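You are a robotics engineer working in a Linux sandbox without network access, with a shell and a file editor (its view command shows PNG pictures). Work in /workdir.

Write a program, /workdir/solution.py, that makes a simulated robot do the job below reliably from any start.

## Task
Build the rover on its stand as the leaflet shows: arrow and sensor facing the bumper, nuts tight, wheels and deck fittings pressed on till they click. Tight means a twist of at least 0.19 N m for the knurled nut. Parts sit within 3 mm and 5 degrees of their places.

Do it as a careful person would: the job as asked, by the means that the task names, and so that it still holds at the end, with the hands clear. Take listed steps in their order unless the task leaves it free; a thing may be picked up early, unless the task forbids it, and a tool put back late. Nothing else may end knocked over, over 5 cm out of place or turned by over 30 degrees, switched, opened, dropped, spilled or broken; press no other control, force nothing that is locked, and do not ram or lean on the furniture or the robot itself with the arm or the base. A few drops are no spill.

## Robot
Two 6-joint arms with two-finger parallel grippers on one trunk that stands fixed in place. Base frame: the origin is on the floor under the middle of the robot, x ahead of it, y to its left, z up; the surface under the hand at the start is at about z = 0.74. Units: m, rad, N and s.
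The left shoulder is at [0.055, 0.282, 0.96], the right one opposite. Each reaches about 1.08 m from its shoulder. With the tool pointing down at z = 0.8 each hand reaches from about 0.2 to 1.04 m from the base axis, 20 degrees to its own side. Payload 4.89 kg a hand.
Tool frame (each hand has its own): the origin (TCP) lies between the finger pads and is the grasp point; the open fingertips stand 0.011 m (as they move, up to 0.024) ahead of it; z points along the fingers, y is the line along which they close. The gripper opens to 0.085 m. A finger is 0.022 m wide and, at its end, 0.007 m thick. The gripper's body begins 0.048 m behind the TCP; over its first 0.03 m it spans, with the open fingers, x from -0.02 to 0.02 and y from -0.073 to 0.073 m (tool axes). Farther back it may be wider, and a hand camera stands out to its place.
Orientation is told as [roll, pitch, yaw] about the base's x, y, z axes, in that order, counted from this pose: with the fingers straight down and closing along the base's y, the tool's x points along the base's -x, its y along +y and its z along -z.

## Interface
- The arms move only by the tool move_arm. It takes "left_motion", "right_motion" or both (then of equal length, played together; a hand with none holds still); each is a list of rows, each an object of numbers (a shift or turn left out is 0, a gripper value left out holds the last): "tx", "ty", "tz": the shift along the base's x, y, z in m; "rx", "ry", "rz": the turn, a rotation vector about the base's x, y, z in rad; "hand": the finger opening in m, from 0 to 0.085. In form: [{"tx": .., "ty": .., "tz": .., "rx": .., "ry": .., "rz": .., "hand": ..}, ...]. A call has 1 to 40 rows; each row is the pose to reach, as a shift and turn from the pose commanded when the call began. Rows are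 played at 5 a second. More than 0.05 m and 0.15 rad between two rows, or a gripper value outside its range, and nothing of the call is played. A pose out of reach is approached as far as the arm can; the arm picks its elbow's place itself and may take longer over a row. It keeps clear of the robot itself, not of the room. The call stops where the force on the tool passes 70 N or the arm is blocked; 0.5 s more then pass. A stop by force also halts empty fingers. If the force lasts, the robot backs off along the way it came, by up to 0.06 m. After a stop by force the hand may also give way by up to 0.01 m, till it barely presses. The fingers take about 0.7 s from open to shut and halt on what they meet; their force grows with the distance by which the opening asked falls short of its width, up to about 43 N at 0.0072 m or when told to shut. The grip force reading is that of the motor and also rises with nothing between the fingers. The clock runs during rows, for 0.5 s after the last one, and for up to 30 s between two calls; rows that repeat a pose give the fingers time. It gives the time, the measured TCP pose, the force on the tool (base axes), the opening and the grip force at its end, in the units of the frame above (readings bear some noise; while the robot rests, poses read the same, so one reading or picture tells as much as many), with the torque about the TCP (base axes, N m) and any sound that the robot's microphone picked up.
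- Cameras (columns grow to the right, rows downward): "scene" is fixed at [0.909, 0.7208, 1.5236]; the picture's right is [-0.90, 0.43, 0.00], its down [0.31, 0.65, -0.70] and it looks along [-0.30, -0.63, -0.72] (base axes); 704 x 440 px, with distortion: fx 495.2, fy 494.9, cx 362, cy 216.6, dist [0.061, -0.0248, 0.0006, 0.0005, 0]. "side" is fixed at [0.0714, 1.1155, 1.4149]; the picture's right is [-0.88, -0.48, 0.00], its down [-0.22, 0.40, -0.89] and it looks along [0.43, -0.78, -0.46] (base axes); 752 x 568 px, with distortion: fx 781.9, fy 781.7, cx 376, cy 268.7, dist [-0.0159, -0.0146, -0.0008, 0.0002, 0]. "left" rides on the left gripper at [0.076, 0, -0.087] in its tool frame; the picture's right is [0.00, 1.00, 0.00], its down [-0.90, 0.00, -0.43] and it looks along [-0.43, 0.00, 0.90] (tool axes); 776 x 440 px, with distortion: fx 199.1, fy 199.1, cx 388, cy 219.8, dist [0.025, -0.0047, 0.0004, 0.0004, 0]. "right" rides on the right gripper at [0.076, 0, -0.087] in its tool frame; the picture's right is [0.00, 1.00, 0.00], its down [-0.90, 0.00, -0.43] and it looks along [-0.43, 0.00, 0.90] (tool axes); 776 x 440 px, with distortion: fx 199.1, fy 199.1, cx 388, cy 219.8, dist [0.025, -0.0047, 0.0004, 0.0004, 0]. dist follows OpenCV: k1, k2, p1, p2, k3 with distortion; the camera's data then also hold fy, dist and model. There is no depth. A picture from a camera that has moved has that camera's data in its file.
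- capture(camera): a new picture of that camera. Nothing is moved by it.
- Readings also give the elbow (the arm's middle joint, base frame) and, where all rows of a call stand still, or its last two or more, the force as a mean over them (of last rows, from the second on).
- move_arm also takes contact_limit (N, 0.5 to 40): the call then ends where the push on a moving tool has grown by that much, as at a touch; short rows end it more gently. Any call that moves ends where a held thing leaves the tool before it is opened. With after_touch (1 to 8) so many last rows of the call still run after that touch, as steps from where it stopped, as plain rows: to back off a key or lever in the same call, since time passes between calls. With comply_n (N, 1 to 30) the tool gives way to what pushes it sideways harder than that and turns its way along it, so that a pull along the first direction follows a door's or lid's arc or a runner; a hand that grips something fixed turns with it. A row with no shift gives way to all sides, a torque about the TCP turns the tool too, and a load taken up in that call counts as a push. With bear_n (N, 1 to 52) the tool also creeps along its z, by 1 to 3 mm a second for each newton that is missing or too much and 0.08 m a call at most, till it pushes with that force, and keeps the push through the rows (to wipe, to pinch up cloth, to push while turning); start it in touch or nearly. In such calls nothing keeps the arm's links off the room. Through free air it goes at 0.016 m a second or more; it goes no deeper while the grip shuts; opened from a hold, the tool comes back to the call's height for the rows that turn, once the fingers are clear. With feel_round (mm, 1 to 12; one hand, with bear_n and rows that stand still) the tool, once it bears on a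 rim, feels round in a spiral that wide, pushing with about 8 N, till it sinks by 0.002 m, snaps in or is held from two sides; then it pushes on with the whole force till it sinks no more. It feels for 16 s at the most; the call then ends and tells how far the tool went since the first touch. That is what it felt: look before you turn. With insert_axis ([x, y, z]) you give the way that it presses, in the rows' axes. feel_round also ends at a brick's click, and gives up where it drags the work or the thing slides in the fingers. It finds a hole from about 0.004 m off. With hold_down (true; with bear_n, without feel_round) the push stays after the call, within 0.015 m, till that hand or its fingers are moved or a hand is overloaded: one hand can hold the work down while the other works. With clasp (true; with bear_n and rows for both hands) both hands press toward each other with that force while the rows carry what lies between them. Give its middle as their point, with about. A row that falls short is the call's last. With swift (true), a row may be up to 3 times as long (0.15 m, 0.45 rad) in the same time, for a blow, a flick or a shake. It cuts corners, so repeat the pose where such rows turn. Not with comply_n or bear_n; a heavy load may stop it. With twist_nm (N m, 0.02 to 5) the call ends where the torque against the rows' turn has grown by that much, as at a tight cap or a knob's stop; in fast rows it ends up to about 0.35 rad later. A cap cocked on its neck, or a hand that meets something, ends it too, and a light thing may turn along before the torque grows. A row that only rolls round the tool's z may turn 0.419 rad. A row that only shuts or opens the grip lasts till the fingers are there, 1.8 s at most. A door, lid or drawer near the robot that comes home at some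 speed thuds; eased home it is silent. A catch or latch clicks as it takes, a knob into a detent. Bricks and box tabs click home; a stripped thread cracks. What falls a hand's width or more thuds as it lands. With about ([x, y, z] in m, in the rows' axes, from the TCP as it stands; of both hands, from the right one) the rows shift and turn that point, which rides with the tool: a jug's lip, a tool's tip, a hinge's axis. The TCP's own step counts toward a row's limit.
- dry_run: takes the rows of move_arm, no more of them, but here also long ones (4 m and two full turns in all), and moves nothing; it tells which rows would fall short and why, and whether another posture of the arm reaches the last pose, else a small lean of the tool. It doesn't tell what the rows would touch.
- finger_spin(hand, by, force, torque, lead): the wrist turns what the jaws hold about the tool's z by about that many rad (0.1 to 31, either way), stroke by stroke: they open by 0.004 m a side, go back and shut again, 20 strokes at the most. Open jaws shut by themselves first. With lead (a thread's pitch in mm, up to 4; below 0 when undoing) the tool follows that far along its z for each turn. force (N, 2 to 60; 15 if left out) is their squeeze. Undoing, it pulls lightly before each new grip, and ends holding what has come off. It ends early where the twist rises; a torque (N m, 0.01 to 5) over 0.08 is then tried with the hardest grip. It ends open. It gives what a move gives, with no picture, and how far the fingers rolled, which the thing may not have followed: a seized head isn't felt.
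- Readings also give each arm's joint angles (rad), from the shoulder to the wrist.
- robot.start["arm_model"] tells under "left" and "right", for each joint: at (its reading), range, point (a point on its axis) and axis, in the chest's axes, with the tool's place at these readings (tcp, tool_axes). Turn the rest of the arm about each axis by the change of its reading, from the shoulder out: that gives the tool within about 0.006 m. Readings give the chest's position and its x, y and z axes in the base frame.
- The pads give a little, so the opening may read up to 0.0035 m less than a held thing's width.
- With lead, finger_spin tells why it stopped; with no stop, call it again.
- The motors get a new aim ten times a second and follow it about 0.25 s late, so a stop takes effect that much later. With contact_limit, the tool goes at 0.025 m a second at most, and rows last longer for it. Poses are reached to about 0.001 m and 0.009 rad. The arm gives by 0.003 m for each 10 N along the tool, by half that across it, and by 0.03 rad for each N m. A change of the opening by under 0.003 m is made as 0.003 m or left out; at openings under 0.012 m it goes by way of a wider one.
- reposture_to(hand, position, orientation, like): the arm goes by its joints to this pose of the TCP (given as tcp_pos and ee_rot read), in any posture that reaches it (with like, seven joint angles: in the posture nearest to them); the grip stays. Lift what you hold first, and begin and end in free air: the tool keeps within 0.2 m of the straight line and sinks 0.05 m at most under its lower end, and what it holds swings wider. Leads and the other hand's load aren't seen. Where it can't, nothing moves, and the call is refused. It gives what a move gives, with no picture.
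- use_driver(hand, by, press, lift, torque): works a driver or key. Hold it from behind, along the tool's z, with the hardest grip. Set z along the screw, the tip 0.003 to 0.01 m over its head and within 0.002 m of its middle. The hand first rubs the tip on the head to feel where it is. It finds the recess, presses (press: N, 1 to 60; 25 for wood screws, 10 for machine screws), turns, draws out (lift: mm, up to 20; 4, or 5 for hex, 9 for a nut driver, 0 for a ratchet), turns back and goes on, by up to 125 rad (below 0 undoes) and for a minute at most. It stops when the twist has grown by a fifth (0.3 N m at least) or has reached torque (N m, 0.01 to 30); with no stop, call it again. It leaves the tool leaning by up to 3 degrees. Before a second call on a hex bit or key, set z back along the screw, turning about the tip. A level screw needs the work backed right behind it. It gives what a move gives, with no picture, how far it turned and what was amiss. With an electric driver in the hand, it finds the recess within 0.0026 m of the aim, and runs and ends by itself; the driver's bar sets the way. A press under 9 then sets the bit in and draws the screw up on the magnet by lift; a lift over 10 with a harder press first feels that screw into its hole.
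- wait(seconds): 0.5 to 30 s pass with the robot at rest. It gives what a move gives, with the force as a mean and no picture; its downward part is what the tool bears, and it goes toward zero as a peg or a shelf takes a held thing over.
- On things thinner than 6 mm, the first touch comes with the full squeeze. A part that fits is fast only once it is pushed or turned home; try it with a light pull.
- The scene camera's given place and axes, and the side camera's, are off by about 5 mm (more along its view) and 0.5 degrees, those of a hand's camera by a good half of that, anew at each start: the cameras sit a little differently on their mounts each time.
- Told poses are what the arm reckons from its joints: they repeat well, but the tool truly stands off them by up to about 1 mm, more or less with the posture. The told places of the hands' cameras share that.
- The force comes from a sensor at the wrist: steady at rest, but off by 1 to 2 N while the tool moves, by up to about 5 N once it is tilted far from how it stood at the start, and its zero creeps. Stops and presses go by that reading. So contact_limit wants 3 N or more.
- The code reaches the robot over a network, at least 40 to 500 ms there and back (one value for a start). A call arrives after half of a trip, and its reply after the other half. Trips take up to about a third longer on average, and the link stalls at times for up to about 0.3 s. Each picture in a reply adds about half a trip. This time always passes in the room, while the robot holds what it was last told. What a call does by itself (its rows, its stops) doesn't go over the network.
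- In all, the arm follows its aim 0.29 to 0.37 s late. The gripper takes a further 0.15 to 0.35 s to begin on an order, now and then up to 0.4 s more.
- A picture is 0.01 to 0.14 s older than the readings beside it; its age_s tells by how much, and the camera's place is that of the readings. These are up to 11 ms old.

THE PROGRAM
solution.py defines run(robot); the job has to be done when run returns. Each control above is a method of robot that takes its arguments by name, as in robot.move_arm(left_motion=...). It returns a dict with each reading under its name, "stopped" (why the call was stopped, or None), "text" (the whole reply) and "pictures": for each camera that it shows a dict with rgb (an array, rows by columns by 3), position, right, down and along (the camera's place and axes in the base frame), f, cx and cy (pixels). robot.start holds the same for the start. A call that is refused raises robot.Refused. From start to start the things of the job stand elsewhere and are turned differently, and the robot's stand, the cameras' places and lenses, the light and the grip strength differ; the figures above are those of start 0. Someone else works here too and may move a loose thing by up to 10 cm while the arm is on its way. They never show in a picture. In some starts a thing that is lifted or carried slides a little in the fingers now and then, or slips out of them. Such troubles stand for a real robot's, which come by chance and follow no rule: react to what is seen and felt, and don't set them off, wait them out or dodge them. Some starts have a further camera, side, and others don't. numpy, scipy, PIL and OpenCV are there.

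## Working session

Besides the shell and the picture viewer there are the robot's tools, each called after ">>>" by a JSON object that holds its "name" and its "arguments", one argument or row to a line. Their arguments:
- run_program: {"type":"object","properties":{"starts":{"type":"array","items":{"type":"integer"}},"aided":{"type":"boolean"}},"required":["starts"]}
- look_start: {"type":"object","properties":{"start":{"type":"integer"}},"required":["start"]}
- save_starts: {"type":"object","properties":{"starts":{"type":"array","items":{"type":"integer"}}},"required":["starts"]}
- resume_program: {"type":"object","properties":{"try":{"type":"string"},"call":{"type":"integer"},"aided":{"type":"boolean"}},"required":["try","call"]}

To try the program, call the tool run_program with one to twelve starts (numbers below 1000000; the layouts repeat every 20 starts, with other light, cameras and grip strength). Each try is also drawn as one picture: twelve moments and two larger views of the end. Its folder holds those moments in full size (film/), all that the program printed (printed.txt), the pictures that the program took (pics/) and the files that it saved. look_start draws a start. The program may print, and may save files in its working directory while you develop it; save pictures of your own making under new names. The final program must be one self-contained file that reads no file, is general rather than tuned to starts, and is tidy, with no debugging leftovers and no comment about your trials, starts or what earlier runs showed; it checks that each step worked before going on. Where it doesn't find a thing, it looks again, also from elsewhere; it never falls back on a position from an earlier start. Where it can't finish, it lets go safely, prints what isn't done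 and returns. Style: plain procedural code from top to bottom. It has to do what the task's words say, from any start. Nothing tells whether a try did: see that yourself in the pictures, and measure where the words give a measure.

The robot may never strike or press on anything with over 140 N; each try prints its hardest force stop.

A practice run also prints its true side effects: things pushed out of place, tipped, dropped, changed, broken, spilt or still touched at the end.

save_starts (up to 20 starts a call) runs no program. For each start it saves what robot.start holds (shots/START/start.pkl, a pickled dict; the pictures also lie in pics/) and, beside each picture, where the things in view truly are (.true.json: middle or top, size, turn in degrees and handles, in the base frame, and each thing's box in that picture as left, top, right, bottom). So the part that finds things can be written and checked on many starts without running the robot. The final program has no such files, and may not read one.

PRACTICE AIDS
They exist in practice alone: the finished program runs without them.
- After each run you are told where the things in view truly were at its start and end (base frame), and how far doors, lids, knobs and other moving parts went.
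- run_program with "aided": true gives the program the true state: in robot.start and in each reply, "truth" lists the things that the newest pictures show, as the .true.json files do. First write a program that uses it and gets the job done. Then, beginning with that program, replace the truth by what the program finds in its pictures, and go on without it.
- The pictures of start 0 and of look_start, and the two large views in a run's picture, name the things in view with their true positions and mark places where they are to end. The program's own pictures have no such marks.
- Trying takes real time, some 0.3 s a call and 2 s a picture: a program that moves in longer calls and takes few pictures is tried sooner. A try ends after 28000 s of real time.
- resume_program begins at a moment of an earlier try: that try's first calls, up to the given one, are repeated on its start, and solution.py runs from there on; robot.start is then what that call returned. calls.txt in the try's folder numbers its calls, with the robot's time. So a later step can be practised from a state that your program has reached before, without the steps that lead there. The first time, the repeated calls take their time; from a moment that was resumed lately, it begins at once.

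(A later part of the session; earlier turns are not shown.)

```bash
cd /workdir && cat src/d_pictures.py src/e_fit.py src/f_find.py
```

```text
# ---------------------------------------------------------------- pictures

def likeness_table():
    """For each of 64 x 64 x 64 colours, how well it goes with each material (log odds; 0 at the best)."""
    red, green, blue = np.log(np.mgrid[2:256:4, 2:256:4, 2:256:4] + 16.0)
    brightness, densities = (red + green + blue) / 3, []
    for *curves, spread in COLOURS.values():
        share, redness, yellowness = (np.interp(brightness, SHADES, curve) for curve in curves)
        off = ((100 * (red - green) - redness) / spread[0]) ** 2 + ((100 * (green - blue) - yellowness) / spread[1]) ** 2
        densities.append(0.0003 + (share + 0.1) / np.prod(spread) / (1 + off / 6) ** 4)
    return np.float32(np.log(np.stack(densities, -1) / np.max(densities, 0)[..., None]))


LIKENESS = likeness_table()


def colour_likeness(rgb):
    cell = np.clip(rgb / 4, 0, 63).astype(int)
    return LIKENESS[cell[..., 0], cell[..., 1], cell[..., 2]]


def colours_at(view, pixels):
    """The picture's colours at a grid of pixels, with the camera's colour cast taken out."""
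    return cv2.remap(view["image"], np.float32(pixels), None, cv2.INTER_CUBIC) * view["balance"]


def project(view, points):
    """Pixels of points that are given in the camera's axes."""
    lens = view["lens"]
    k1, k2, p1, p2 = lens.get("dist", (0, 0, 0, 0))[:4]
    depth = np.maximum(points[..., 2], 1e-3)
    x, y = points[..., 0] / depth, points[..., 1] / depth
    square = np.minimum(x * x + y * y, 6)
    bulge = 1 + square * (k1 + k2 * square)
    return np.stack([lens["cx"] + lens["f"] * (x * bulge + 2 * p1 * x * y + p2 * (square + 2 * x * x)),
                     lens["cy"] + lens.get("fy", lens["f"]) * (y * bulge + 2 * p2 * x * y + p1 * (square + 2 * y * y))], -1)


def in_picture(view, points):
    pixels = project(view, points)
    return (points[..., 2] > 0.03) & (pixels > 6).all(-1) & (pixels < np.array(view["image"].shape[1::-1]) - 7).all(-1)


def camera_pose(job, view):
    arm = job[view["hand"]]
    return shifted(view["told"] @ arm["mount"], arm["shift"])


def tool_pose(job, view):
    return shifted(view["told"] @ inverse(CAMERA_MOUNT), job[view["hand"]]["shift"])


def own_gripper(job, view):
    return {"shape": gripper_shape(view["opening"], whole=False), "pose": tool_pose(job, view)}


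def make_view(job, hand, picture):
    axes = Rotation.from_matrix(np.array([picture["right"], picture["down"], picture["along"]]).T).as_matrix()
    return {"hand": hand, "told": pose(picture["position"], axes), "opening": read_opening(job, hand),
            "lens": picture, "balance": job[hand]["balance"],
            "image": cv2.GaussianBlur(np.array(picture["rgb"], np.uint8), (0, 0), 0.6)}


def balance_colours(job, hand, views):
    """Set a camera's colour balance by the bench, which fills most of the space in front of the robot."""
    bench = np.stack(np.mgrid[0.4:0.85:0.01, -0.35:0.45:0.01, TABLE:TABLE + 1], -1).reshape(-1, 3)
    colours = []
    for view in views:
        points = apply(inverse(camera_pose(job, view)), bench)
        columns, rows = project(view, points[in_picture(view, points) & (points[:, 1] < 0)]).astype(int).T
        colours.append(view["image"][rows, columns])
    red, green, blue = np.vstack(colours).T + 1.0
    wood = (red > green) & (green > blue) & (red < 2.5 * blue) & (green > np.median(green))
    job[hand]["balance"][:] = WOOD / np.median([red[wood], green[wood], blue[wood]], axis=1)


# ---------------------------------------------------------------- fitting a shape to the edges in pictures

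def without(things, *left_out):
    return [thing for thing in things if not any(thing is other for other in left_out)]


def nearest_hit(things, origin, ways):
    """Where rays from one point first meet any of the things, and the colour they meet there."""
    reach, colour = np.full(len(ways), np.inf), np.full(len(ways), FLOOR)
    directions = unit(ways)
    for thing in things:
        shape, local = thing["shape"], inverse(thing["pose"])
        out = apply(thing["pose"], shape["centre"]) - origin
        near = np.flatnonzero(out @ out - np.maximum(directions @ out, 0) ** 2 < shape["radius"] ** 2)
        if len(near):
            hit, solids = cast(shape, apply(local, origin), ways[near] @ local[:3, :3].T)
            first = hit < reach[near]
            reach[near[first]], colour[near[first]] = hit[first], shape["colours"][solids[first]]
    return reach, colour


def visible_edges(job, thing, view, others):
    """The edge points of a thing that a view should show, with the colours on their two sides."""
    shape, camera = thing["shape"], camera_pose(job, view)
    eye = apply(inverse(thing["pose"]), camera[:3, 3])
    facing = (shape["normals"] @ eye > shape["offsets"])[shape["edge faces"]]
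    chosen = np.flatnonzero(np.where(shape["edge smooth"], facing[:, 0] != facing[:, 1], facing.any(1)))
    chosen = chosen[in_picture(view, apply(inverse(camera) @ thing["pose"], shape["edge points"][chosen]))]
    rays = shape["edge points"][chosen] - eye
    aside = unit(np.cross(rays, shape["edge ways"][chosen])) * 0.25 * MM
    rays = np.vstack([rays + aside, rays - aside])
    reach, solids = cast(shape, eye, rays)
    other_reach, other_colour = nearest_hit(others + [own_gripper(job, view)], camera[:3, 3],
                                            rays @ thing["pose"][:3, :3].T)
    colours = np.where(reach < other_reach + 0.01, shape["colours"][solids], other_colour).reshape(2, -1)
    own = (np.isfinite(reach) & (solids == np.tile(shape["edge solid"][chosen], 2))).reshape(2, -1)
    clear = own.any(0) & (np.minimum(reach, other_reach).reshape(2, -1).min(0) > 0.975)
    return {"chosen": chosen[clear], "colours": colours[:, clear], "own": own[:, clear]}


def edge_errors(job, thing, view, edges, reach):
    """Look across each edge for its image, up to reach pixels away.

    Returns the points, their errors in pixels, how these change as the points move, and their weights.
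    """
    shape, to_camera = thing["shape"], inverse(camera_pose(job, view))
    points = apply(thing["pose"], shape["edge points"][edges["chosen"]])
    ways = shape["edge ways"][edges["chosen"]] @ thing["pose"][:3, :3].T
    pixels = project(view, apply(to_camera, points))
    slopes = np.stack([project(view, apply(to_camera, points + axis * 1e-5)) - pixels for axis in (X, Y, Z)], -1) / 1e-5
    along = np.einsum("nij,nj->ni", slopes, ways)
    stretch = np.linalg.norm(along, axis=1) * shape["spacing"]
    along = unit(along)
    across = np.c_[along[:, 1], -along[:, 0]]
    side = np.cross(points - inverse(to_camera)[:3, 3], ways)
    across *= np.sign(np.einsum("ni,nij,nj->n", across, slopes, side))[:, None]

    offsets = np.arange(-reach - 2, reach + 2.01, 0.25)
    line = pixels[:, None] + across[:, None] * offsets[:, None]
    profile = sum(colours_at(view, line + along[:, None] * shift) for shift in (-0.7, 0, 0.7)) / 3
    contrast = np.linalg.norm(profile[:, 10:-4] - profile[:, 4:-10], axis=2)
    low, middle, high = contrast[:, :-2], contrast[:, 1:-1], contrast[:, 2:]
    likeness = colour_likeness(profile)
    rows = np.arange(len(points))
    first, second = (likeness[rows, :, colours] for colours in edges["colours"])
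    after, before = np.s_[:, 16:], np.s_[:, :-16]
    differ = edges["colours"][0] != edges["colours"][1]
    agreement = np.where(differ[:, None], (first - second)[after] - (first - second)[before] - 2,
                         np.minimum(first[after], first[before]) + 2)
    agreement = 1 / (1 + np.exp(-np.clip(agreement, -20, 20)))
    strength = np.clip((middle - 6) / 20, 0, 1) * agreement * ((middle >= low) & (middle >= high))
    best = (strength * middle ** 0.5 * np.exp(-(offsets[8:-8] / reach) ** 2)).argmax(1)
    low, middle, high = low[rows, best], middle[rows, best], high[rows, best]
    errors = offsets[8:-8][best] + 0.25 * np.clip((low - high) / (2 * (low - 2 * middle + high) - 1e-9), -1, 1)
    worth = np.minimum(stretch / 2, 1) * np.where(differ, 1, 0.5 if reach < 2.5 else 0.05)
    return {"points": points, "errors": errors, "slopes": np.einsum("ni,nij->nj", across, slopes),
            "weights": worth * strength[rows, best] / (1 + (2.5 * errors / reach) ** 2) ** 2,
            "expected": worth * differ, "found": strength[rows, best] * np.exp(-errors ** 2 / 2)}


def pose_slopes(terms, about):
    return np.c_[terms["slopes"], np.cross(terms["points"] - about, terms["slopes"])]


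def firmness(leeway, axes=np.eye(3)):
    """How firmly a pose is known, from how far it may be off along and about three axes."""
    scale = np.kron(np.eye(2), axes.T) / np.array(leeway)[:, None]
    return scale.T @ scale


def fit_edges(job, things, firm, views, others, reaches=(3, 2, 1.5), hand=None):
    """Move things onto their edges in the views, and with them the camera of a hand if one is named.

    firm gives the firmness of each thing and then of the camera. Returns the share of each outline that was found.
    """
    prior = block_diag(*firm)
    moved = np.zeros(len(prior))
    for reach in reaches:
        seen = [(number, view, visible_edges(job, thing, view, without(things, thing) + others))
                for number, thing in enumerate(things) for view in views]
        for _ in range(2):
            matrix, vector, found, expected = prior.copy(), -prior @ moved, np.zeros(len(things)), np.full(len(things), 3.0)
            for number, view, edges in seen:
                if len(edges["chosen"]):
                    terms, camera = edge_errors(job, things[number], view, edges, reach), camera_pose(job, view)
                    slopes = np.zeros((len(terms["errors"]), len(prior)))
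                    slopes[:, 6 * number:6 * number + 6] = pose_slopes(terms, things[number]["pose"][:3, 3])
                    if view["hand"] == hand:
                        slopes[:, -6:] = -pose_slopes(terms, camera[:3, 3]) @ np.kron(np.eye(2), camera[:3, :3])
                    matrix += slopes.T @ (slopes * terms["weights"][:, None])
                    vector += slopes.T @ (terms["errors"] * terms["weights"])
                    found[number] += terms["found"] @ terms["expected"]
                    expected[number] += terms["expected"].sum()
            steps = np.linalg.solve(matrix, vector).reshape(-1, 6)
            moved += steps.ravel()
            for thing, step in zip(things, steps):
                thing["pose"] = nudged(thing["pose"], step)
            if hand:
                job[hand]["mount"] = job[hand]["mount"] @ pose(steps[-1, :3], steps[-1, 3:])
    return found / expected


def fit_camera(job, hand, things, views):
    """Find how a hand's camera really sits, from its views of things at rest out of many directions."""
    firm = [firmness([0.01] * 3 + [0.1] * 3)] * (len(things) + 1)
    fit_edges(job, things, firm, [view for view in views if view["hand"] == hand], [], (6, 5, 3, 2, 1.5), hand)


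# ---------------------------------------------------------------- finding things

# What to look for: the telling colours, the width of their patch, the sides that may be up, the least match that counts.
ANY_SIDE = [Z, -Z, X, -X, Y, -Y]
LOOKS = {
    "chassis": ("red", 0.1, [Z], 0.65),
    "rover": ("red", 0.1, [Z], 0.65),
    "leaflet": ("white", 0.15, [Z], 0.4),
    "bin": ("blue", 0.15, [Z], 0.4),
    "deck": ("white", 0.05, [Z, Z + Y, Z - Y, Y, -Y], 0.7),
    "motor": ("yellow", 0.02, [Z, Y], 0.6),
    "wheel": ("black", 0.03, [Z, Y, -Y], 0.6),
    "battery": ("blue", 0.03, [Z, X, Y], 0.7),
    "sensor": ("teal", 0.02, ANY_SIDE, 0.55),
    "board": ("green black", 0.03, ANY_SIDE, 0.55),
    "beacon": ("orange", 0.016, [Z, X, X + Z], 0.6),
    "nut": ("brass", 0.02, [Z, -Z, X, X + Z], 0.6),
    "antenna": ("black", 0.008, [Z, X], 0.55),
}
STANDING = ("chassis", "rover", "leaflet", "bin")


def make_thing(kind, at):
    return {"kind": kind, "shape": SHAPES[kind], "pose": at, "times laid": 0}


def centre_of(thing):
    return apply(thing["pose"], thing["shape"]["centre"])


def views_of(job, views, thing, count):
    """The views that show a thing best: near ones with much of it in sight, from differing directions."""
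    skin, options = thing["shape"]["skin"], []
    points = apply(thing["pose"], skin[::len(skin) // 30 + 1])
    for view in views:
        camera = camera_pose(job, view)
        rays = points - camera[:3, 3]
        shown = in_picture(view, rays @ camera[:3, :3]) & (nearest_hit([own_gripper(job, view)], camera[:3, 3], rays)[0] > 1)
        if shown.mean() > 0.3:
            options.append((view, rays.mean(0), shown.mean() ** 3))
    chosen = []
    while options and len(chosen) < count:
        merits = [min([angle(ray, other[1]) + 0.1 for other in chosen] + [0.6]) * share / (ray @ ray)
                  for _, ray, share in options]
        chosen.append(options.pop(int(np.argmax(merits))))
    return [view for view, _, _ in chosen]


def make_patch(job, view, centre, radius, others):
    """A small picture round a point: what each material gains there over what is known to lie behind."""
    camera = camera_pose(job, view)
    out = centre - camera[:3, 3]
    right = unit(np.cross(camera[:3, 1], out))
    frame = pose(camera[:3, 3], np.c_[right, np.cross(unit(out), right), unit(out)])
    half = min(radius / length(out), 1.2)
    size = int(np.clip(2.4 * half * view["lens"]["f"], 24, 96))
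    steps = ((np.arange(size) + 0.5) / size * 2 - 1) * half
    rays = np.stack([*np.meshgrid(steps, steps), np.ones((size, size))], -1) @ frame[:3, :3].T
    likeness = colour_likeness(colours_at(view, project(view, rays @ camera[:3, :3]))).reshape(size * size, -1)
    depth, known = nearest_hit(others + [own_gripper(job, view)], camera[:3, 3], rays.reshape(-1, 3))
    expected = np.maximum(likeness[np.arange(len(known)), known], likeness[:, FLOOR])
    depth[~in_picture(view, rays.reshape(-1, 3) @ camera[:3, :3])] = 0
    return {"from base": inverse(frame), "scale": size / half / 2, "size": size, "depth": depth, "plain": expected > -2,
            "gain": np.clip(likeness - np.maximum(expected, -4)[:, None], -3, 3) / 3}


def colour_match(shape, poses, patches):
    """For each pose, how well the colours in the patches bear it out: 1 at the best, below 0 for not at all."""
    stride = len(shape["skin"]) // 400 + 1
    skin, normals, colours = (shape[key][::stride] for key in ("skin", "skin normals", "skin colours"))
    total = np.zeros(len(poses))
    for patch in patches:
        seen = np.float32(patch["from base"] @ poses)
        points = seen[:, :3, :3] @ np.float32(skin.T) + seen[:, :3, 3:]
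        facing = np.float32(unit(-np.einsum("nij,ni->nj", seen[:, :3, :3], seen[:, :3, 3]))) @ np.float32(normals.T)
        cell = points[:, :2] * (patch["scale"] / points[:, 2:]) + patch["size"] / 2
        cell = np.clip(cell, 0, patch["size"] - 1).astype(np.int32)
        cell = cell[:, 1] * patch["size"] + cell[:, 0]
        shown = (facing > 0) & (points[:, 2] < patch["depth"][cell] + 4 * MM)
        total += (patch["gain"][cell, colours] * facing * shown).sum(1)
    sunk = np.maximum(TABLE - 3 * MM - (poses[:, 2, :3] @ skin.T).min(1) - poses[:, 2, 3], 0)
    return total * 4 / len(skin) / max(len(patches), 1) - sunk / 0.03


def resting(kind, centre, up, yaw):
    """The pose of a thing with its middle at a point and one of its own directions pointing up."""
    turn = (Rotation.from_rotvec(Z * yaw) * Rotation.from_rotvec(turn_between(up, Z))).as_matrix()
    return pose(centre - turn @ SHAPES[kind]["centre"], turn)


def set_on_table(kind, at):
    return shifted(at, Z * (TABLE - apply(at, SHAPES[kind]["corners"])[:, 2].min()))


def climb(job, shape, poses, patches, spread, rounds, axes=np.eye(3)):
    """Improve poses by random trials that spread along and about the axes; each round keeps so many of them."""
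    scores = colour_match(shape, poses, patches)
    for number, count in enumerate(rounds):
        poses, tries = poses[np.argsort(-scores)[:count]], min(400 // count, 50)
        trials = np.repeat(poses, tries, 0)
        steps = job["random"].normal(size=(len(trials), 6)) * spread * 0.12 ** (number / (len(rounds) - 1))
        steps[::tries] = 0
        centres = trials[:, :3, :3] @ shape["centre"] + trials[:, :3, 3] + steps[:, :3] @ axes.T
        trials[:, :3, :3] = Rotation.from_rotvec(steps[:, 3:] @ axes.T).as_matrix() @ trials[:, :3, :3]
        trials[:, :3, 3] = centres - trials[:, :3, :3] @ shape["centre"]
        scores = colour_match(shape, trials, patches).reshape(-1, tries)
        poses, scores = trials[np.arange(len(poses)) * tries + scores.argmax(1)], scores.max(1)
    return poses[np.argsort(-scores)]


def refined(job, thing, views, others, patches, leeway, axes=np.eye(3)):
    """A thing fitted to its edges, with its "match" to the views: about 1 for a good one."""
    fit = dict(thing)
    outline, = fit_edges(job, [fit], [firmness(leeway, axes)], views, others)
    return dict(fit, match=outline + colour_match(fit["shape"], fit["pose"][None], patches)[0] / 2)


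def patches_round(job, thing, views, others):
    return [make_patch(job, view, centre_of(thing), 1.3 * thing["shape"]["radius"] + 0.015, others) for view in views]


def best_fit(job, guess, views, others):
    """The best fit of a thing near a guessed pose, whichever way it lies."""
    kind, shape, centre = guess["kind"], guess["shape"], centre_of(guess)
    views = views_of(job, views, guess, 5)
    patches = patches_round(job, guess, views, others)
    stride, tip = 2.5 * MM + 0.08 * shape["radius"], 0.1 if kind == "deck" else 0.25
    spread, leeway = np.array([stride, stride, stride, tip, tip, 0.2]), [0.005] * 3 + [0.3] * 3
    if kind in STANDING:
        spread[2:5], leeway = 0, [0.01, 0.01, 0.001, 0.002, 0.002, 0.2]
    yaws = np.linspace(-0.4, 0.4, 9) if kind == "leaflet" else np.arange(24) * np.pi / 12
    poses = [resting(kind, centre + job["random"].normal(size=3) * spread[:3] / 2, up, yaw)
             for up in LOOKS[kind][2] for yaw in yaws]
    poses = climb(job, shape, np.array(poses), patches, spread, (40, 24, 14, 9, 6, 4, 3, 3, 2))
    starts = [guess["pose"]] if "match" in guess else []
    least = max(0.12, 0.6 * colour_match(shape, poses, patches)[0])
    if least > 0.12:
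        half_turns = [turn_about(shape["centre"], axis * np.pi) for axis in (X, Y, Z)]
        turned = [at for at in poses[0] @ half_turns if kind != "leaflet" and (at[2, 2] > -0.5 or tip > 0.1 and spread[2])]
        turned = [climb(job, shape, at[None], patches, spread / 2, (1,) * 6)[0] for at in turned]
        starts += [at for at in [*poses, *turned] if colour_match(shape, at[None], patches)[0] > least]
    if kind == "battery":
        starts = [at if at[2, 2] > 0 else at @ pose(turn=Y * np.pi) for at in starts]
    fits = [refined(job, dict(guess, pose=at), views, others, patches, leeway) for at in starts]
    return max(fits, key=lambda fit: fit["match"] - 0.08 * (kind == "nut" and fit["pose"][2, 2] < -0.5),
               default=dict(guess, match=0))


def is_found(fit):
    return fit["match"] > LOOKS[fit["kind"]][3]


def colour_map(job, views, others, colours, grid):
    """For each point of a grid, the share of the views that show one of the colours there, other than on a known thing."""
    total, count = np.zeros(grid.shape[:2]), np.full(grid.shape[:2], 1.0)
    colours = [list(COLOURS).index(colour) for colour in colours.split()]
    for view in views:
        camera = camera_pose(job, view)
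        points = apply(inverse(camera), grid)
        weight = (in_picture(view, points) & (points[..., 1] < 0.07 * points[..., 2])) / (points ** 2).sum(-1)
        likeness = colour_likeness(colours_at(view, project(view, points)))
        own = likeness[..., colours].max(-1)
        marked = (weight > 0) & (own > likeness[..., FLOOR]) & (own > -5)
        depth, known = nearest_hit(others, camera[:3, 3], grid[marked] - camera[:3, 3])
        gain = own[marked] - np.maximum(likeness[marked, known], likeness[marked, FLOOR])
        total[marked] += weight[marked] * np.clip(gain / 3, 0, 1) * np.exp(own[marked] / 2) * (depth > 0.97)
        count += weight
    return total / count


def level_grid(middle, half, height, pitch):
    x, y = np.meshgrid(np.arange(-half[0], half[0], pitch), np.arange(-half[1], half[1], pitch), indexing="ij")
    return np.stack([middle[0] + x, middle[1] + y, np.full(x.shape, TABLE + height)], -1)


def likely_spots(job, kind, views, others, middle, half):
    """Points in an area where a patch of the kind's colour and size lies, the likeliest first."""
    colours, width = LOOKS[kind][:2]
    pitch, spots = max(3 * MM, width / 10), []
    standing_height = centre_of(make_thing(kind, set_on_table(kind, np.eye(4))))[2] - TABLE
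    for height in (standing_height,) if kind in STANDING else (0.008, 0.02, 0.042, 0.068):
        grid = level_grid(middle, half, height, pitch)
        share = colour_map(job, views, others, colours, grid)
        merit = gaussian_filter(share, 0.3 * width / pitch) - gaussian_filter(share, width / pitch)
        peaks = (merit == maximum_filter(merit, int(1.5 * width / pitch))) & (merit > 0.03)
        peaks[peaks] = gaps(others, grid[peaks]) > -4 * MM
        spots += zip(merit[peaks], grid[peaks])
    chosen = []
    for _, point in sorted(spots, key=lambda spot: -spot[0]):
        if all(length(point - other) > 0.03 for other in chosen):
            chosen.append(point)
    return chosen


def find(job, kind, views, others, middle, half, count=1):
    """Up to count things of a kind in an area, besides the others that are known; the surest first."""
    found, misses, apart = [], 0, max(0.7 * SHAPES[kind]["radius"], 0.02)

    def is_new(point):
        return all(length((point - centre_of(thing))[:2]) > apart for thing in found)

    for spot in filter(is_new, likely_spots(job, kind, views, others, middle, half)):
        fit = best_fit(job, make_thing(kind, resting(kind, spot, Z, 0)), views, others)
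        if is_found(fit) and is_new(centre_of(fit)):
            found.append(fit)
        else:
            misses += 1
        if misses > count + 8 or sum(thing["match"] > LOOKS[kind][3] + 0.25 for thing in found) >= count:
            break
    return sorted(found, key=lambda thing: -thing["match"])[:count]
```

```bash
cd /workdir && cat src/g_room.py src/h_survey.py
```

```text
# ---------------------------------------------------------------- keeping clear

def gaps(things, points, reach=0.03):
    """How far each point is from the table and from those things that are within reach of it."""
    gap = points[:, 2] - TABLE
    low, high = points.min(0, initial=9) - reach, points.max(0, initial=-9) + reach
    for thing in things:
        corners = thing["shape"]["corners"]
        placed = apply(thing["pose"], corners)
        if (placed.max(0) > low).all() and (placed.min(0) < high).all():
            local = apply(inverse(thing["pose"]), points)
            near = np.flatnonzero(((local > corners.min(0) - reach) & (local < corners.max(0) + reach)).all(1))
            gap[near] = np.minimum(gap[near], depths(thing["shape"], local[near]))
    return gap


def thinned(points, spacing):
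    return points[np.unique(np.floor(points / spacing), axis=0, return_index=True)[1]]


def gripper_points(opening):
    """Points on the gripper, close together on the fingers, and the room that each of them asks for."""
    shape = gripper_shape(opening)
    if "probes" not in shape:
        points = np.vstack([shape["corners"], shape["edge points"], shape["skin"]])
        points = points[depths(shape, points) > -0.5 * MM]
        points = np.vstack([thinned(points[points[:, 2] > -0.02], 3.5 * MM), thinned(points[points[:, 2] <= -0.02], 0.01)])
        shape["probes"] = points, np.clip(0.15 * (-0.01 - points[:, 2]), 0, 6 * MM)
    return shape["probes"]


def clearance(things, tools, opening, load=np.zeros((0, 3)), reach=0.012):
    """The room left round the gripper and the points of its load, for each of the tool's poses."""
    points, margins = gripper_points(opening)
    points, margins = np.vstack([points, load]), np.r_[margins, np.zeros(len(load))]
    return np.array([min((gaps(things, apply(tool, points), reach) - margins).min(), reach) for tool in tools])


def link_ends(job, hand, joints):
    """The two ends of the forearm and of each link of the wrist."""
    points, _, tool = arm_frames(job[hand]["model"], np.array(joints))
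    corners = np.vstack([points[3:6], apply(tool, -Z * 0.24)])
    return zip(corners, corners[1:])


def link_things(job, hand, joints):
    """The forearm and the wrist as things, with room to spare round them."""
    things = []
    for start, end in link_ends(job, hand, joints):
        key = ("link", round(length(end - start) / MM, -1))
        if key not in SHAPES:
            SHAPES[key] = make_shape([rod("grey", 70, (-60, key[1] + 60))], 200)
        things.append({"shape": SHAPES[key], "pose": pose(start, turn_between(Z, end - start))})
    return things


def surroundings(job, hand):
    """All that a hand can meet or see: the things at rest, the other arm and what that one holds."""
    other = OTHER[hand]
    things = job["things"] + link_things(job, other, job["reply"][other + "_joint angles"])
    things.append({"shape": gripper_shape(read_opening(job, other)), "pose": job[other]["aim"]})
    if job[other]["held"]:
        job[other]["held"]["pose"] = job[other]["aim"] @ job[other]["grip"]
        things.append(job[other]["held"])
    return things


def can_reach(job, hand, things, tool):
    """Whether the arm reaches a pose with its forearm and wrist clear of the things."""
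    joints = joints_at(job, hand, tool)
    if joints is None:
        return False
    points = np.vstack([np.linspace(start, end, 8) for start, end in link_ends(job, hand, joints)])
    return gaps(things, points, 0.08).min() > 0.07


def raised(job, hand, tool, height):
    """A pose lifted to a height at least, and drawn toward the shoulder if it is out of reach there."""
    if tool[2, 3] >= height:
        return tool
    lifted = shifted(tool, Z * (height - tool[2, 3]))
    inward = unit((job[hand]["model"]["point"][0] - tool[:3, 3]) * (1, 1, 0))
    options = (shifted(lifted, inward * back) for back in np.arange(0, 0.12, 0.015))
    return next((option for option in options if joints_at(job, hand, option) is not None), lifted)


def travel(job, hand, goal, opening=None):
    """Go to a pose over the things: up, across and down. Returns whether the tool got there."""
    arm, things = job[hand], surroundings(job, hand)
    load = apply(arm["grip"], thinned(arm["held"]["shape"]["skin"], 5 * MM)) if arm["held"] else np.zeros((0, 3))
    widths, routes = {read_opening(job, hand), opening or read_opening(job, hand)}, []
    for height in min(arm["aim"][2, 3], goal[2, 3]) + np.arange(0, 0.2, 0.02):
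        stops = [raised(job, hand, tool, height) for tool in (arm["aim"], goal)]
        crossing = [stops[0]] + way_between(arm["model"], *stops, 0.02)
        routes.append((min(clearance(things, crossing, width, load, 0.03).min() for width in widths), stops))
        if routes[-1][0] > 0.018:
            break
    room, (up, across) = max(routes, key=lambda route: route[0])
    if room < -5 * MM or up is not arm["aim"] and not move(job, hand, up):
        return False
    return move(job, hand, across, opening) and (across is goal or move(job, hand, goal, stride=0.03))


def parking_pose(job, hand):
    middle = centre_of(job["chassis"])[1] if job["chassis"] else 0
    return upright((0.45, middle + HANDS[hand] * 0.37, 1.0))


def park(job, hand):
    """Take a hand out of the other one's way."""
    goal = parking_pose(job, hand)
    return length(step_between(job[hand]["aim"], goal)) < 0.02 or travel(job, hand, goal)


# ---------------------------------------------------------------- looking

# Stances for looking: spin toward the other hand's side, lean, aside and height, as in viewpoint().
FROM_ABOVE = list(product((-0.7, 0, 0.7), (0, 0.5), (-0.75, 0, 0.75), (0.18,)))
FROM_THE_SIDE = list(product((0.4, 0.8, 1.2, 1.6, 2.0), (0.8, 1.0), (0,), (0.13,)))


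def take_view(job, hand):
    picture = call(job, "capture", camera=hand)["pictures"][hand]
    view, arm = make_view(job, hand, picture), job[hand]
    arm["offsets"].append(read_tool(job, hand)[:3, 3] - (view["told"] @ inverse(CAMERA_MOUNT))[:3, 3])
    arm["shift"] = np.mean(arm["offsets"][:15], axis=0)
    return view


def viewpoint(job, hand, point, spin, lean, aside, height):
    """A clear tool pose whose camera sees a point from a height or a little more, or None.

    lean tips the fingers away from the camera; aside puts the point that far to the side of the picture.
    """
    tool = upright((0, 0, 0), spin, lean * np.array([np.sin(spin), -np.cos(spin), 0]))
    ray, things = tool[:3, :3] @ (-0.12, aside, 1), surroundings(job, hand)
    for rise in (0, 0.025, 0.05):
        goal = shifted(tool, point + ray * (height + rise) / ray[2] - apply(tool, CAMERA_MOUNT[:3, 3]))
        if clearance(things, [goal], OPEN, reach=0.03)[0] > 0.019:
            return goal if can_reach(job, hand, things, goal) else None
    return None


def views_from(job, hand, goals, opening=OPEN):
    return [take_view(job, hand) for goal in goals if goal is not None and travel(job, hand, goal, opening)]


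def look_round(job, hand, thing, count, stances=FROM_ABOVE, rays=()):
    """Take close views of a thing from directions that differ from one another and from the given rays."""
    others, centre, options, rays, views = without(surroundings(job, hand), thing), centre_of(thing), [], list(rays), []
    skin = apply(thing["pose"], thinned(thing["shape"]["skin"], 0.3 * thing["shape"]["radius"]))
    for spin, lean, aside, height in stances:
        goal = viewpoint(job, hand, centre, -HANDS[hand] * spin, lean, aside, height)
        if goal is not None:
            eye = apply(goal, CAMERA_MOUNT[:3, 3])
            options.append((goal, centre - eye, (nearest_hit(others, eye, skin - eye)[0] < 0.97).mean()))
    while options and len(views) < count:
        merits = [min([angle(ray, other) for other in rays] + [1.1]) + min(angle(ray, -Z), 0.6) / 2 - 1.5 * hidden
                  - 2 * length(ray) - 0.15 * length(step_between(job[hand]["aim"], goal)) for goal, ray, hidden in options]
        goal, ray, _ = options.pop(int(np.argmax(merits)))
        rays.append(ray)
        views += views_from(job, hand, [goal])
    return views


def look_over(job, hand, middle, height=0.26):
    """Take views that cover about 0.4 m by 0.5 m of the bench round a point."""
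    spots = [(-0.08, -0.1, 0), (0.08, -0.1, 0.3), (0.08, 0.1, 0.3), (-0.08, 0.1, 0)]
    return views_from(job, hand, [viewpoint(job, hand, np.array([middle[0] + ahead, middle[1] + HANDS[hand] * out, TABLE]),
                                            0, lean, 0, height) for ahead, out, lean in spots])


# ---------------------------------------------------------------- knowing where everything is

PART_COUNTS = {"deck": 1, "motor": 4, "wheel": 4, "battery": 1, "sensor": 1, "board": 1, "beacon": 1, "nut": 2, "antenna": 1}
ANTENNA_SOCKET = pose(np.array([-125.5, 135.6, 9.4]) * MM)
TRAY_TOP = TABLE + 8.7 * MM
BENCH_HALF = (0.32, 0.58)


def hand_for(job, point):
    return "left" if point[1] > centre_of(job["chassis"])[1] else "right"


def mounted_parts(job):
    return [step["part"] for step in job["steps"] if step["part"]]


def loose_parts(job, *kinds):
    return [thing for thing in without(job["things"], *mounted_parts(job)) if thing["kind"] in (kinds or PART_COUNTS)]


def count_missing(job, kind):
    return PART_COUNTS[kind] - sum(thing["kind"] == kind for thing in job["things"])


def find_chassis(job):
    """Look over the bench from high up, and from farther out if that is not enough. Returns the views."""
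    views = []
    for ahead, spin in ((0.52, 0), (0.66, 0.5), (0.42, -0.5)):
        for hand, side in HANDS.items():
            views += views_from(job, hand, [upright((ahead + more, side * out, 1.07), side * spin, -Y * lean)
                                            for more, out, lean in ((0, 0.14, 0), (0.08, 0.14, 0.3), (0, 0.36, 0))])
            balance_colours(job, hand, [view for view in views if view["hand"] == hand])
        job["things"] = find(job, "chassis", views, [], (0.7, 0), (0.35, 0.5))
        if job["things"]:
            job["chassis"] = job["things"][0]
            break
    return views


def find_furniture(job, views):
    """Find what the arms must keep clear of: the leaflet, the bin and the walls by it. Returns the views so far."""
    for kind, hand, offset, half in (("leaflet", "left", (0.3, 0, 0), (0.15, 0.25)), ("bin", "right", (0.2, -0.5, 0), (0.25, 0.25))):
        middle = centre_of(job["chassis"]) + offset
        for height in (0.33, 0.38):
            views = views + views_from(job, hand, [viewpoint(job, hand, middle, HANDS[hand] * spin, 0.6, 0, height)
                                                   for spin in ((-0.6, -0.1) if hand == "left" else (0.1, 0.6))])
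            guesses = [set_on_table(kind, resting(kind, middle + Y * aside, Z, 0)) for aside in (-0.08, 0, 0.08)]
            fits = [best_fit(job, make_thing(kind, at), views, job["things"]) for at in guesses]
            fit = max(fits + find(job, kind, views, job["things"], middle, half), key=lambda fit: fit["match"])
            if is_found(fit):
                job["things"] += [fit, make_thing("walls", pose(fit["pose"][:3, 3]))] if kind == "bin" else [fit]
                break
        park(job, hand)
    return views


def fit_cameras(job, views):
    for hand in HANDS:
        near = [part for part in loose_parts(job) if hand_for(job, centre_of(part)) == hand]
        fit_camera(job, hand, [job["chassis"]] + near, views)


def add_trays(job):
    """Each tray is known by the two motors or the two wheels that stand side by side on it."""
    for hand, side in HANDS.items():
        for kind, inset in (("motor", 0), ("wheel", 0.0855)):
            pair = sorted((part["pose"][:3, 3] for part in loose_parts(job, kind) if hand_for(job, centre_of(part)) == hand),
                          key=lambda point: side * point[0])
            if len(pair) == 2 and abs(length(pair[1] - pair[0]) - 0.0855) < 0.005:
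                across = unit((pair[1] - pair[0]) * (1, 1, 0))
                axes = np.c_[across, np.cross(Z, across), Z]
                at = (pair[0] + pair[1]) / 2 - axes[:, 1] * inset
                job["things"].append(make_thing(hand + " tray", pose((at[0], at[1], TRAY_TOP), axes)))
                break


def add_parts(job, views, kinds):
    for kind in kinds:
        if missing := count_missing(job, kind):
            job["things"] += find(job, kind, views, job["things"], centre_of(job["chassis"]), BENCH_HALF, missing)


def survey(job):
    """Find the chassis, the furniture and the parts, and how the hands' cameras sit."""
    high_views = find_chassis(job)
    if not job["chassis"]:
        return False
    high_views = find_furniture(job, high_views)
    middle, views = centre_of(job["chassis"]), []
    for hand, side in HANDS.items():
        stances = ((-1.5, 0), (-1, 0.55), (0, 0), (0, 0.55), (1, 0.55), (1.5, 0))
        own = views_from(job, hand, [viewpoint(job, hand, middle, side * spin, lean, 0, 0.2) for spin, lean in stances])
        job["chassis"].update(best_fit(job, job["chassis"], own, []))
        fit_camera(job, hand, [job["chassis"]], own)
        views += own + look_over(job, hand, middle + (0.06, side * 0.3, 0))
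        park(job, hand)
    for _ in range(2):
        add_parts(job, views + high_views, ("deck", "motor", "wheel"))
        fit_cameras(job, views)
        for part in loose_parts(job):
            refit(job, part, views)
    for thing in loose_parts(job, "bin"):
        fit_edges(job, [thing], [firmness((0.01, 0.01, MM, 0.002, 0.002, 0.05))], views_of(job, views + high_views, thing, 6),
                  [], (6, 5, 3, 2))
    add_trays(job)
    for tray in loose_parts(job, "right tray"):
        antenna = best_fit(job, dict(make_thing("antenna", tray["pose"] @ ANTENNA_SOCKET), match=0), views, job["things"])
        job["things"] += [antenna] if is_found(antenna) else []
    for _ in range(2):
        add_parts(job, views + high_views, PART_COUNTS)
    for kind in PART_COUNTS:
        search_bench(job, kind)
    return True


def whole_rover(job):
    """The chassis and the parts on it as one thing, and a list of them."""
    pieces, to_chassis = [job["chassis"]] + mounted_parts(job), inverse(job["chassis"]["pose"])
    SHAPES["rover"] = make_shape([placed(part, to_chassis @ piece["pose"])
                                  for piece in pieces for part in piece["shape"]["solids"]], 4)
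    return make_thing("rover", job["chassis"]["pose"]), pieces


def carry_along(job, rover, pieces):
    motion = rover["pose"] @ inverse(job["chassis"]["pose"])
    for piece in pieces:
        piece["pose"] = nudged(motion @ piece["pose"], np.zeros(6))


def follow_rover(job, views, extras=(), helper=None):
    """Bring the rover's pose up to date, as its stand may slide. Returns whether the views bear it out.

    Views from both hands agree only to about a millimetre; so the camera of a helper is moved to suit.
    """
    rover, pieces = whole_rover(job)
    firm = [firmness((3 * MM, 3 * MM, MM, 0.002, 0.002, 0.03))] + [firmness([MM] * 3 + [0.001] * 3)] * bool(helper)
    outline, = fit_edges(job, [rover], firm, views, without(job["things"], *pieces) + list(extras), (5, 3, 1.5), helper)
    if outline > 0.35:
        carry_along(job, rover, pieces)
    return outline > 0.35


def find_rover(job, hand):
    """Look for the rover where its stand has moved too far to follow."""
    views = look_over(job, hand, centre_of(job["chassis"]))
    rover, pieces = whole_rover(job)
    others = without(surroundings(job, hand), *pieces)
    for rover in find(job, "rover", views, others, centre_of(rover), (0.2, 0.2)):
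        carry_along(job, rover, pieces)
    park(job, hand)


def refit(job, thing, views, thorough=True):
    """Fit a known thing to new views. Returns whether it is still about there."""
    others, views = without(job["things"], thing), views_of(job, views, thing, 5)
    if thorough:
        fit = best_fit(job, thing, views, others)
    else:
        fit = refined(job, thing, views, others, patches_round(job, thing, views, others), [0.002] * 3 + [0.1] * 3)
    if is_found(fit):
        thing.update(fit)
    return is_found(fit)


def seems_gone(job, thing, views):
    """Whether the views plainly show the bench, or what else lies behind, where a thing should be."""
    patches = [dict(patch, gain=np.maximum(patch["gain"], -1.0 * patch["plain"][:, None]))
               for patch in patches_round(job, thing, views, without(job["things"], thing))]
    return colour_match(thing["shape"], thing["pose"][None], patches)[0] < -0.05


def search(job, kind, middle):
    """Look round a point of the bench for missing parts of a kind, and add those that a close look bears out."""
    hand = hand_for(job, middle)
    park(job, OTHER[hand])
    for part in find(job, kind, look_over(job, hand, middle), job["things"], middle, (0.2, 0.25), count_missing(job, kind) + 1):
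        if count_missing(job, kind) and refit(job, part, look_round(job, hand, part, 3)):
            job["things"].append(part)


def search_bench(job, kind):
    """Search the bench bit by bit, as long as a part of this kind is missing."""
    for (ahead, out), side in product(((0, 0.06), (0.06, 0.3), (-0.2, 0.22), (0.1, 0.4)), (-1, 1)):
        if count_missing(job, kind):
            search(job, kind, centre_of(job["chassis"]) + (ahead, side * out, 0) + job["random"].uniform(-0.04, 0.04, 3))


def find_anew(job, part):
    """Forget where a part seemed to lie, and search round that place."""
    job["things"] = without(job["things"], part)
    search(job, part["kind"], centre_of(part))


def examine(job, hand, part):
    """Look closely at a loose part and its neighbours. Returns the views, or none if it is no longer there."""
    park(job, OTHER[hand])
    views = look_round(job, hand, part, 3)
    for other in without(loose_parts(job), part):
        if length(centre_of(other) - centre_of(part)) < 0.14 and not refit(job, other, views, thorough=False):
            if seems_gone(job, other, views) and not refit(job, other, views):
                job["things"] = without(job["things"], other)
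                job["things"] += find(job, other["kind"], views, job["things"], centre_of(other), (0.13, 0.13))
    if refit(job, part, views):
        return views
    find_anew(job, part)
    return []
```

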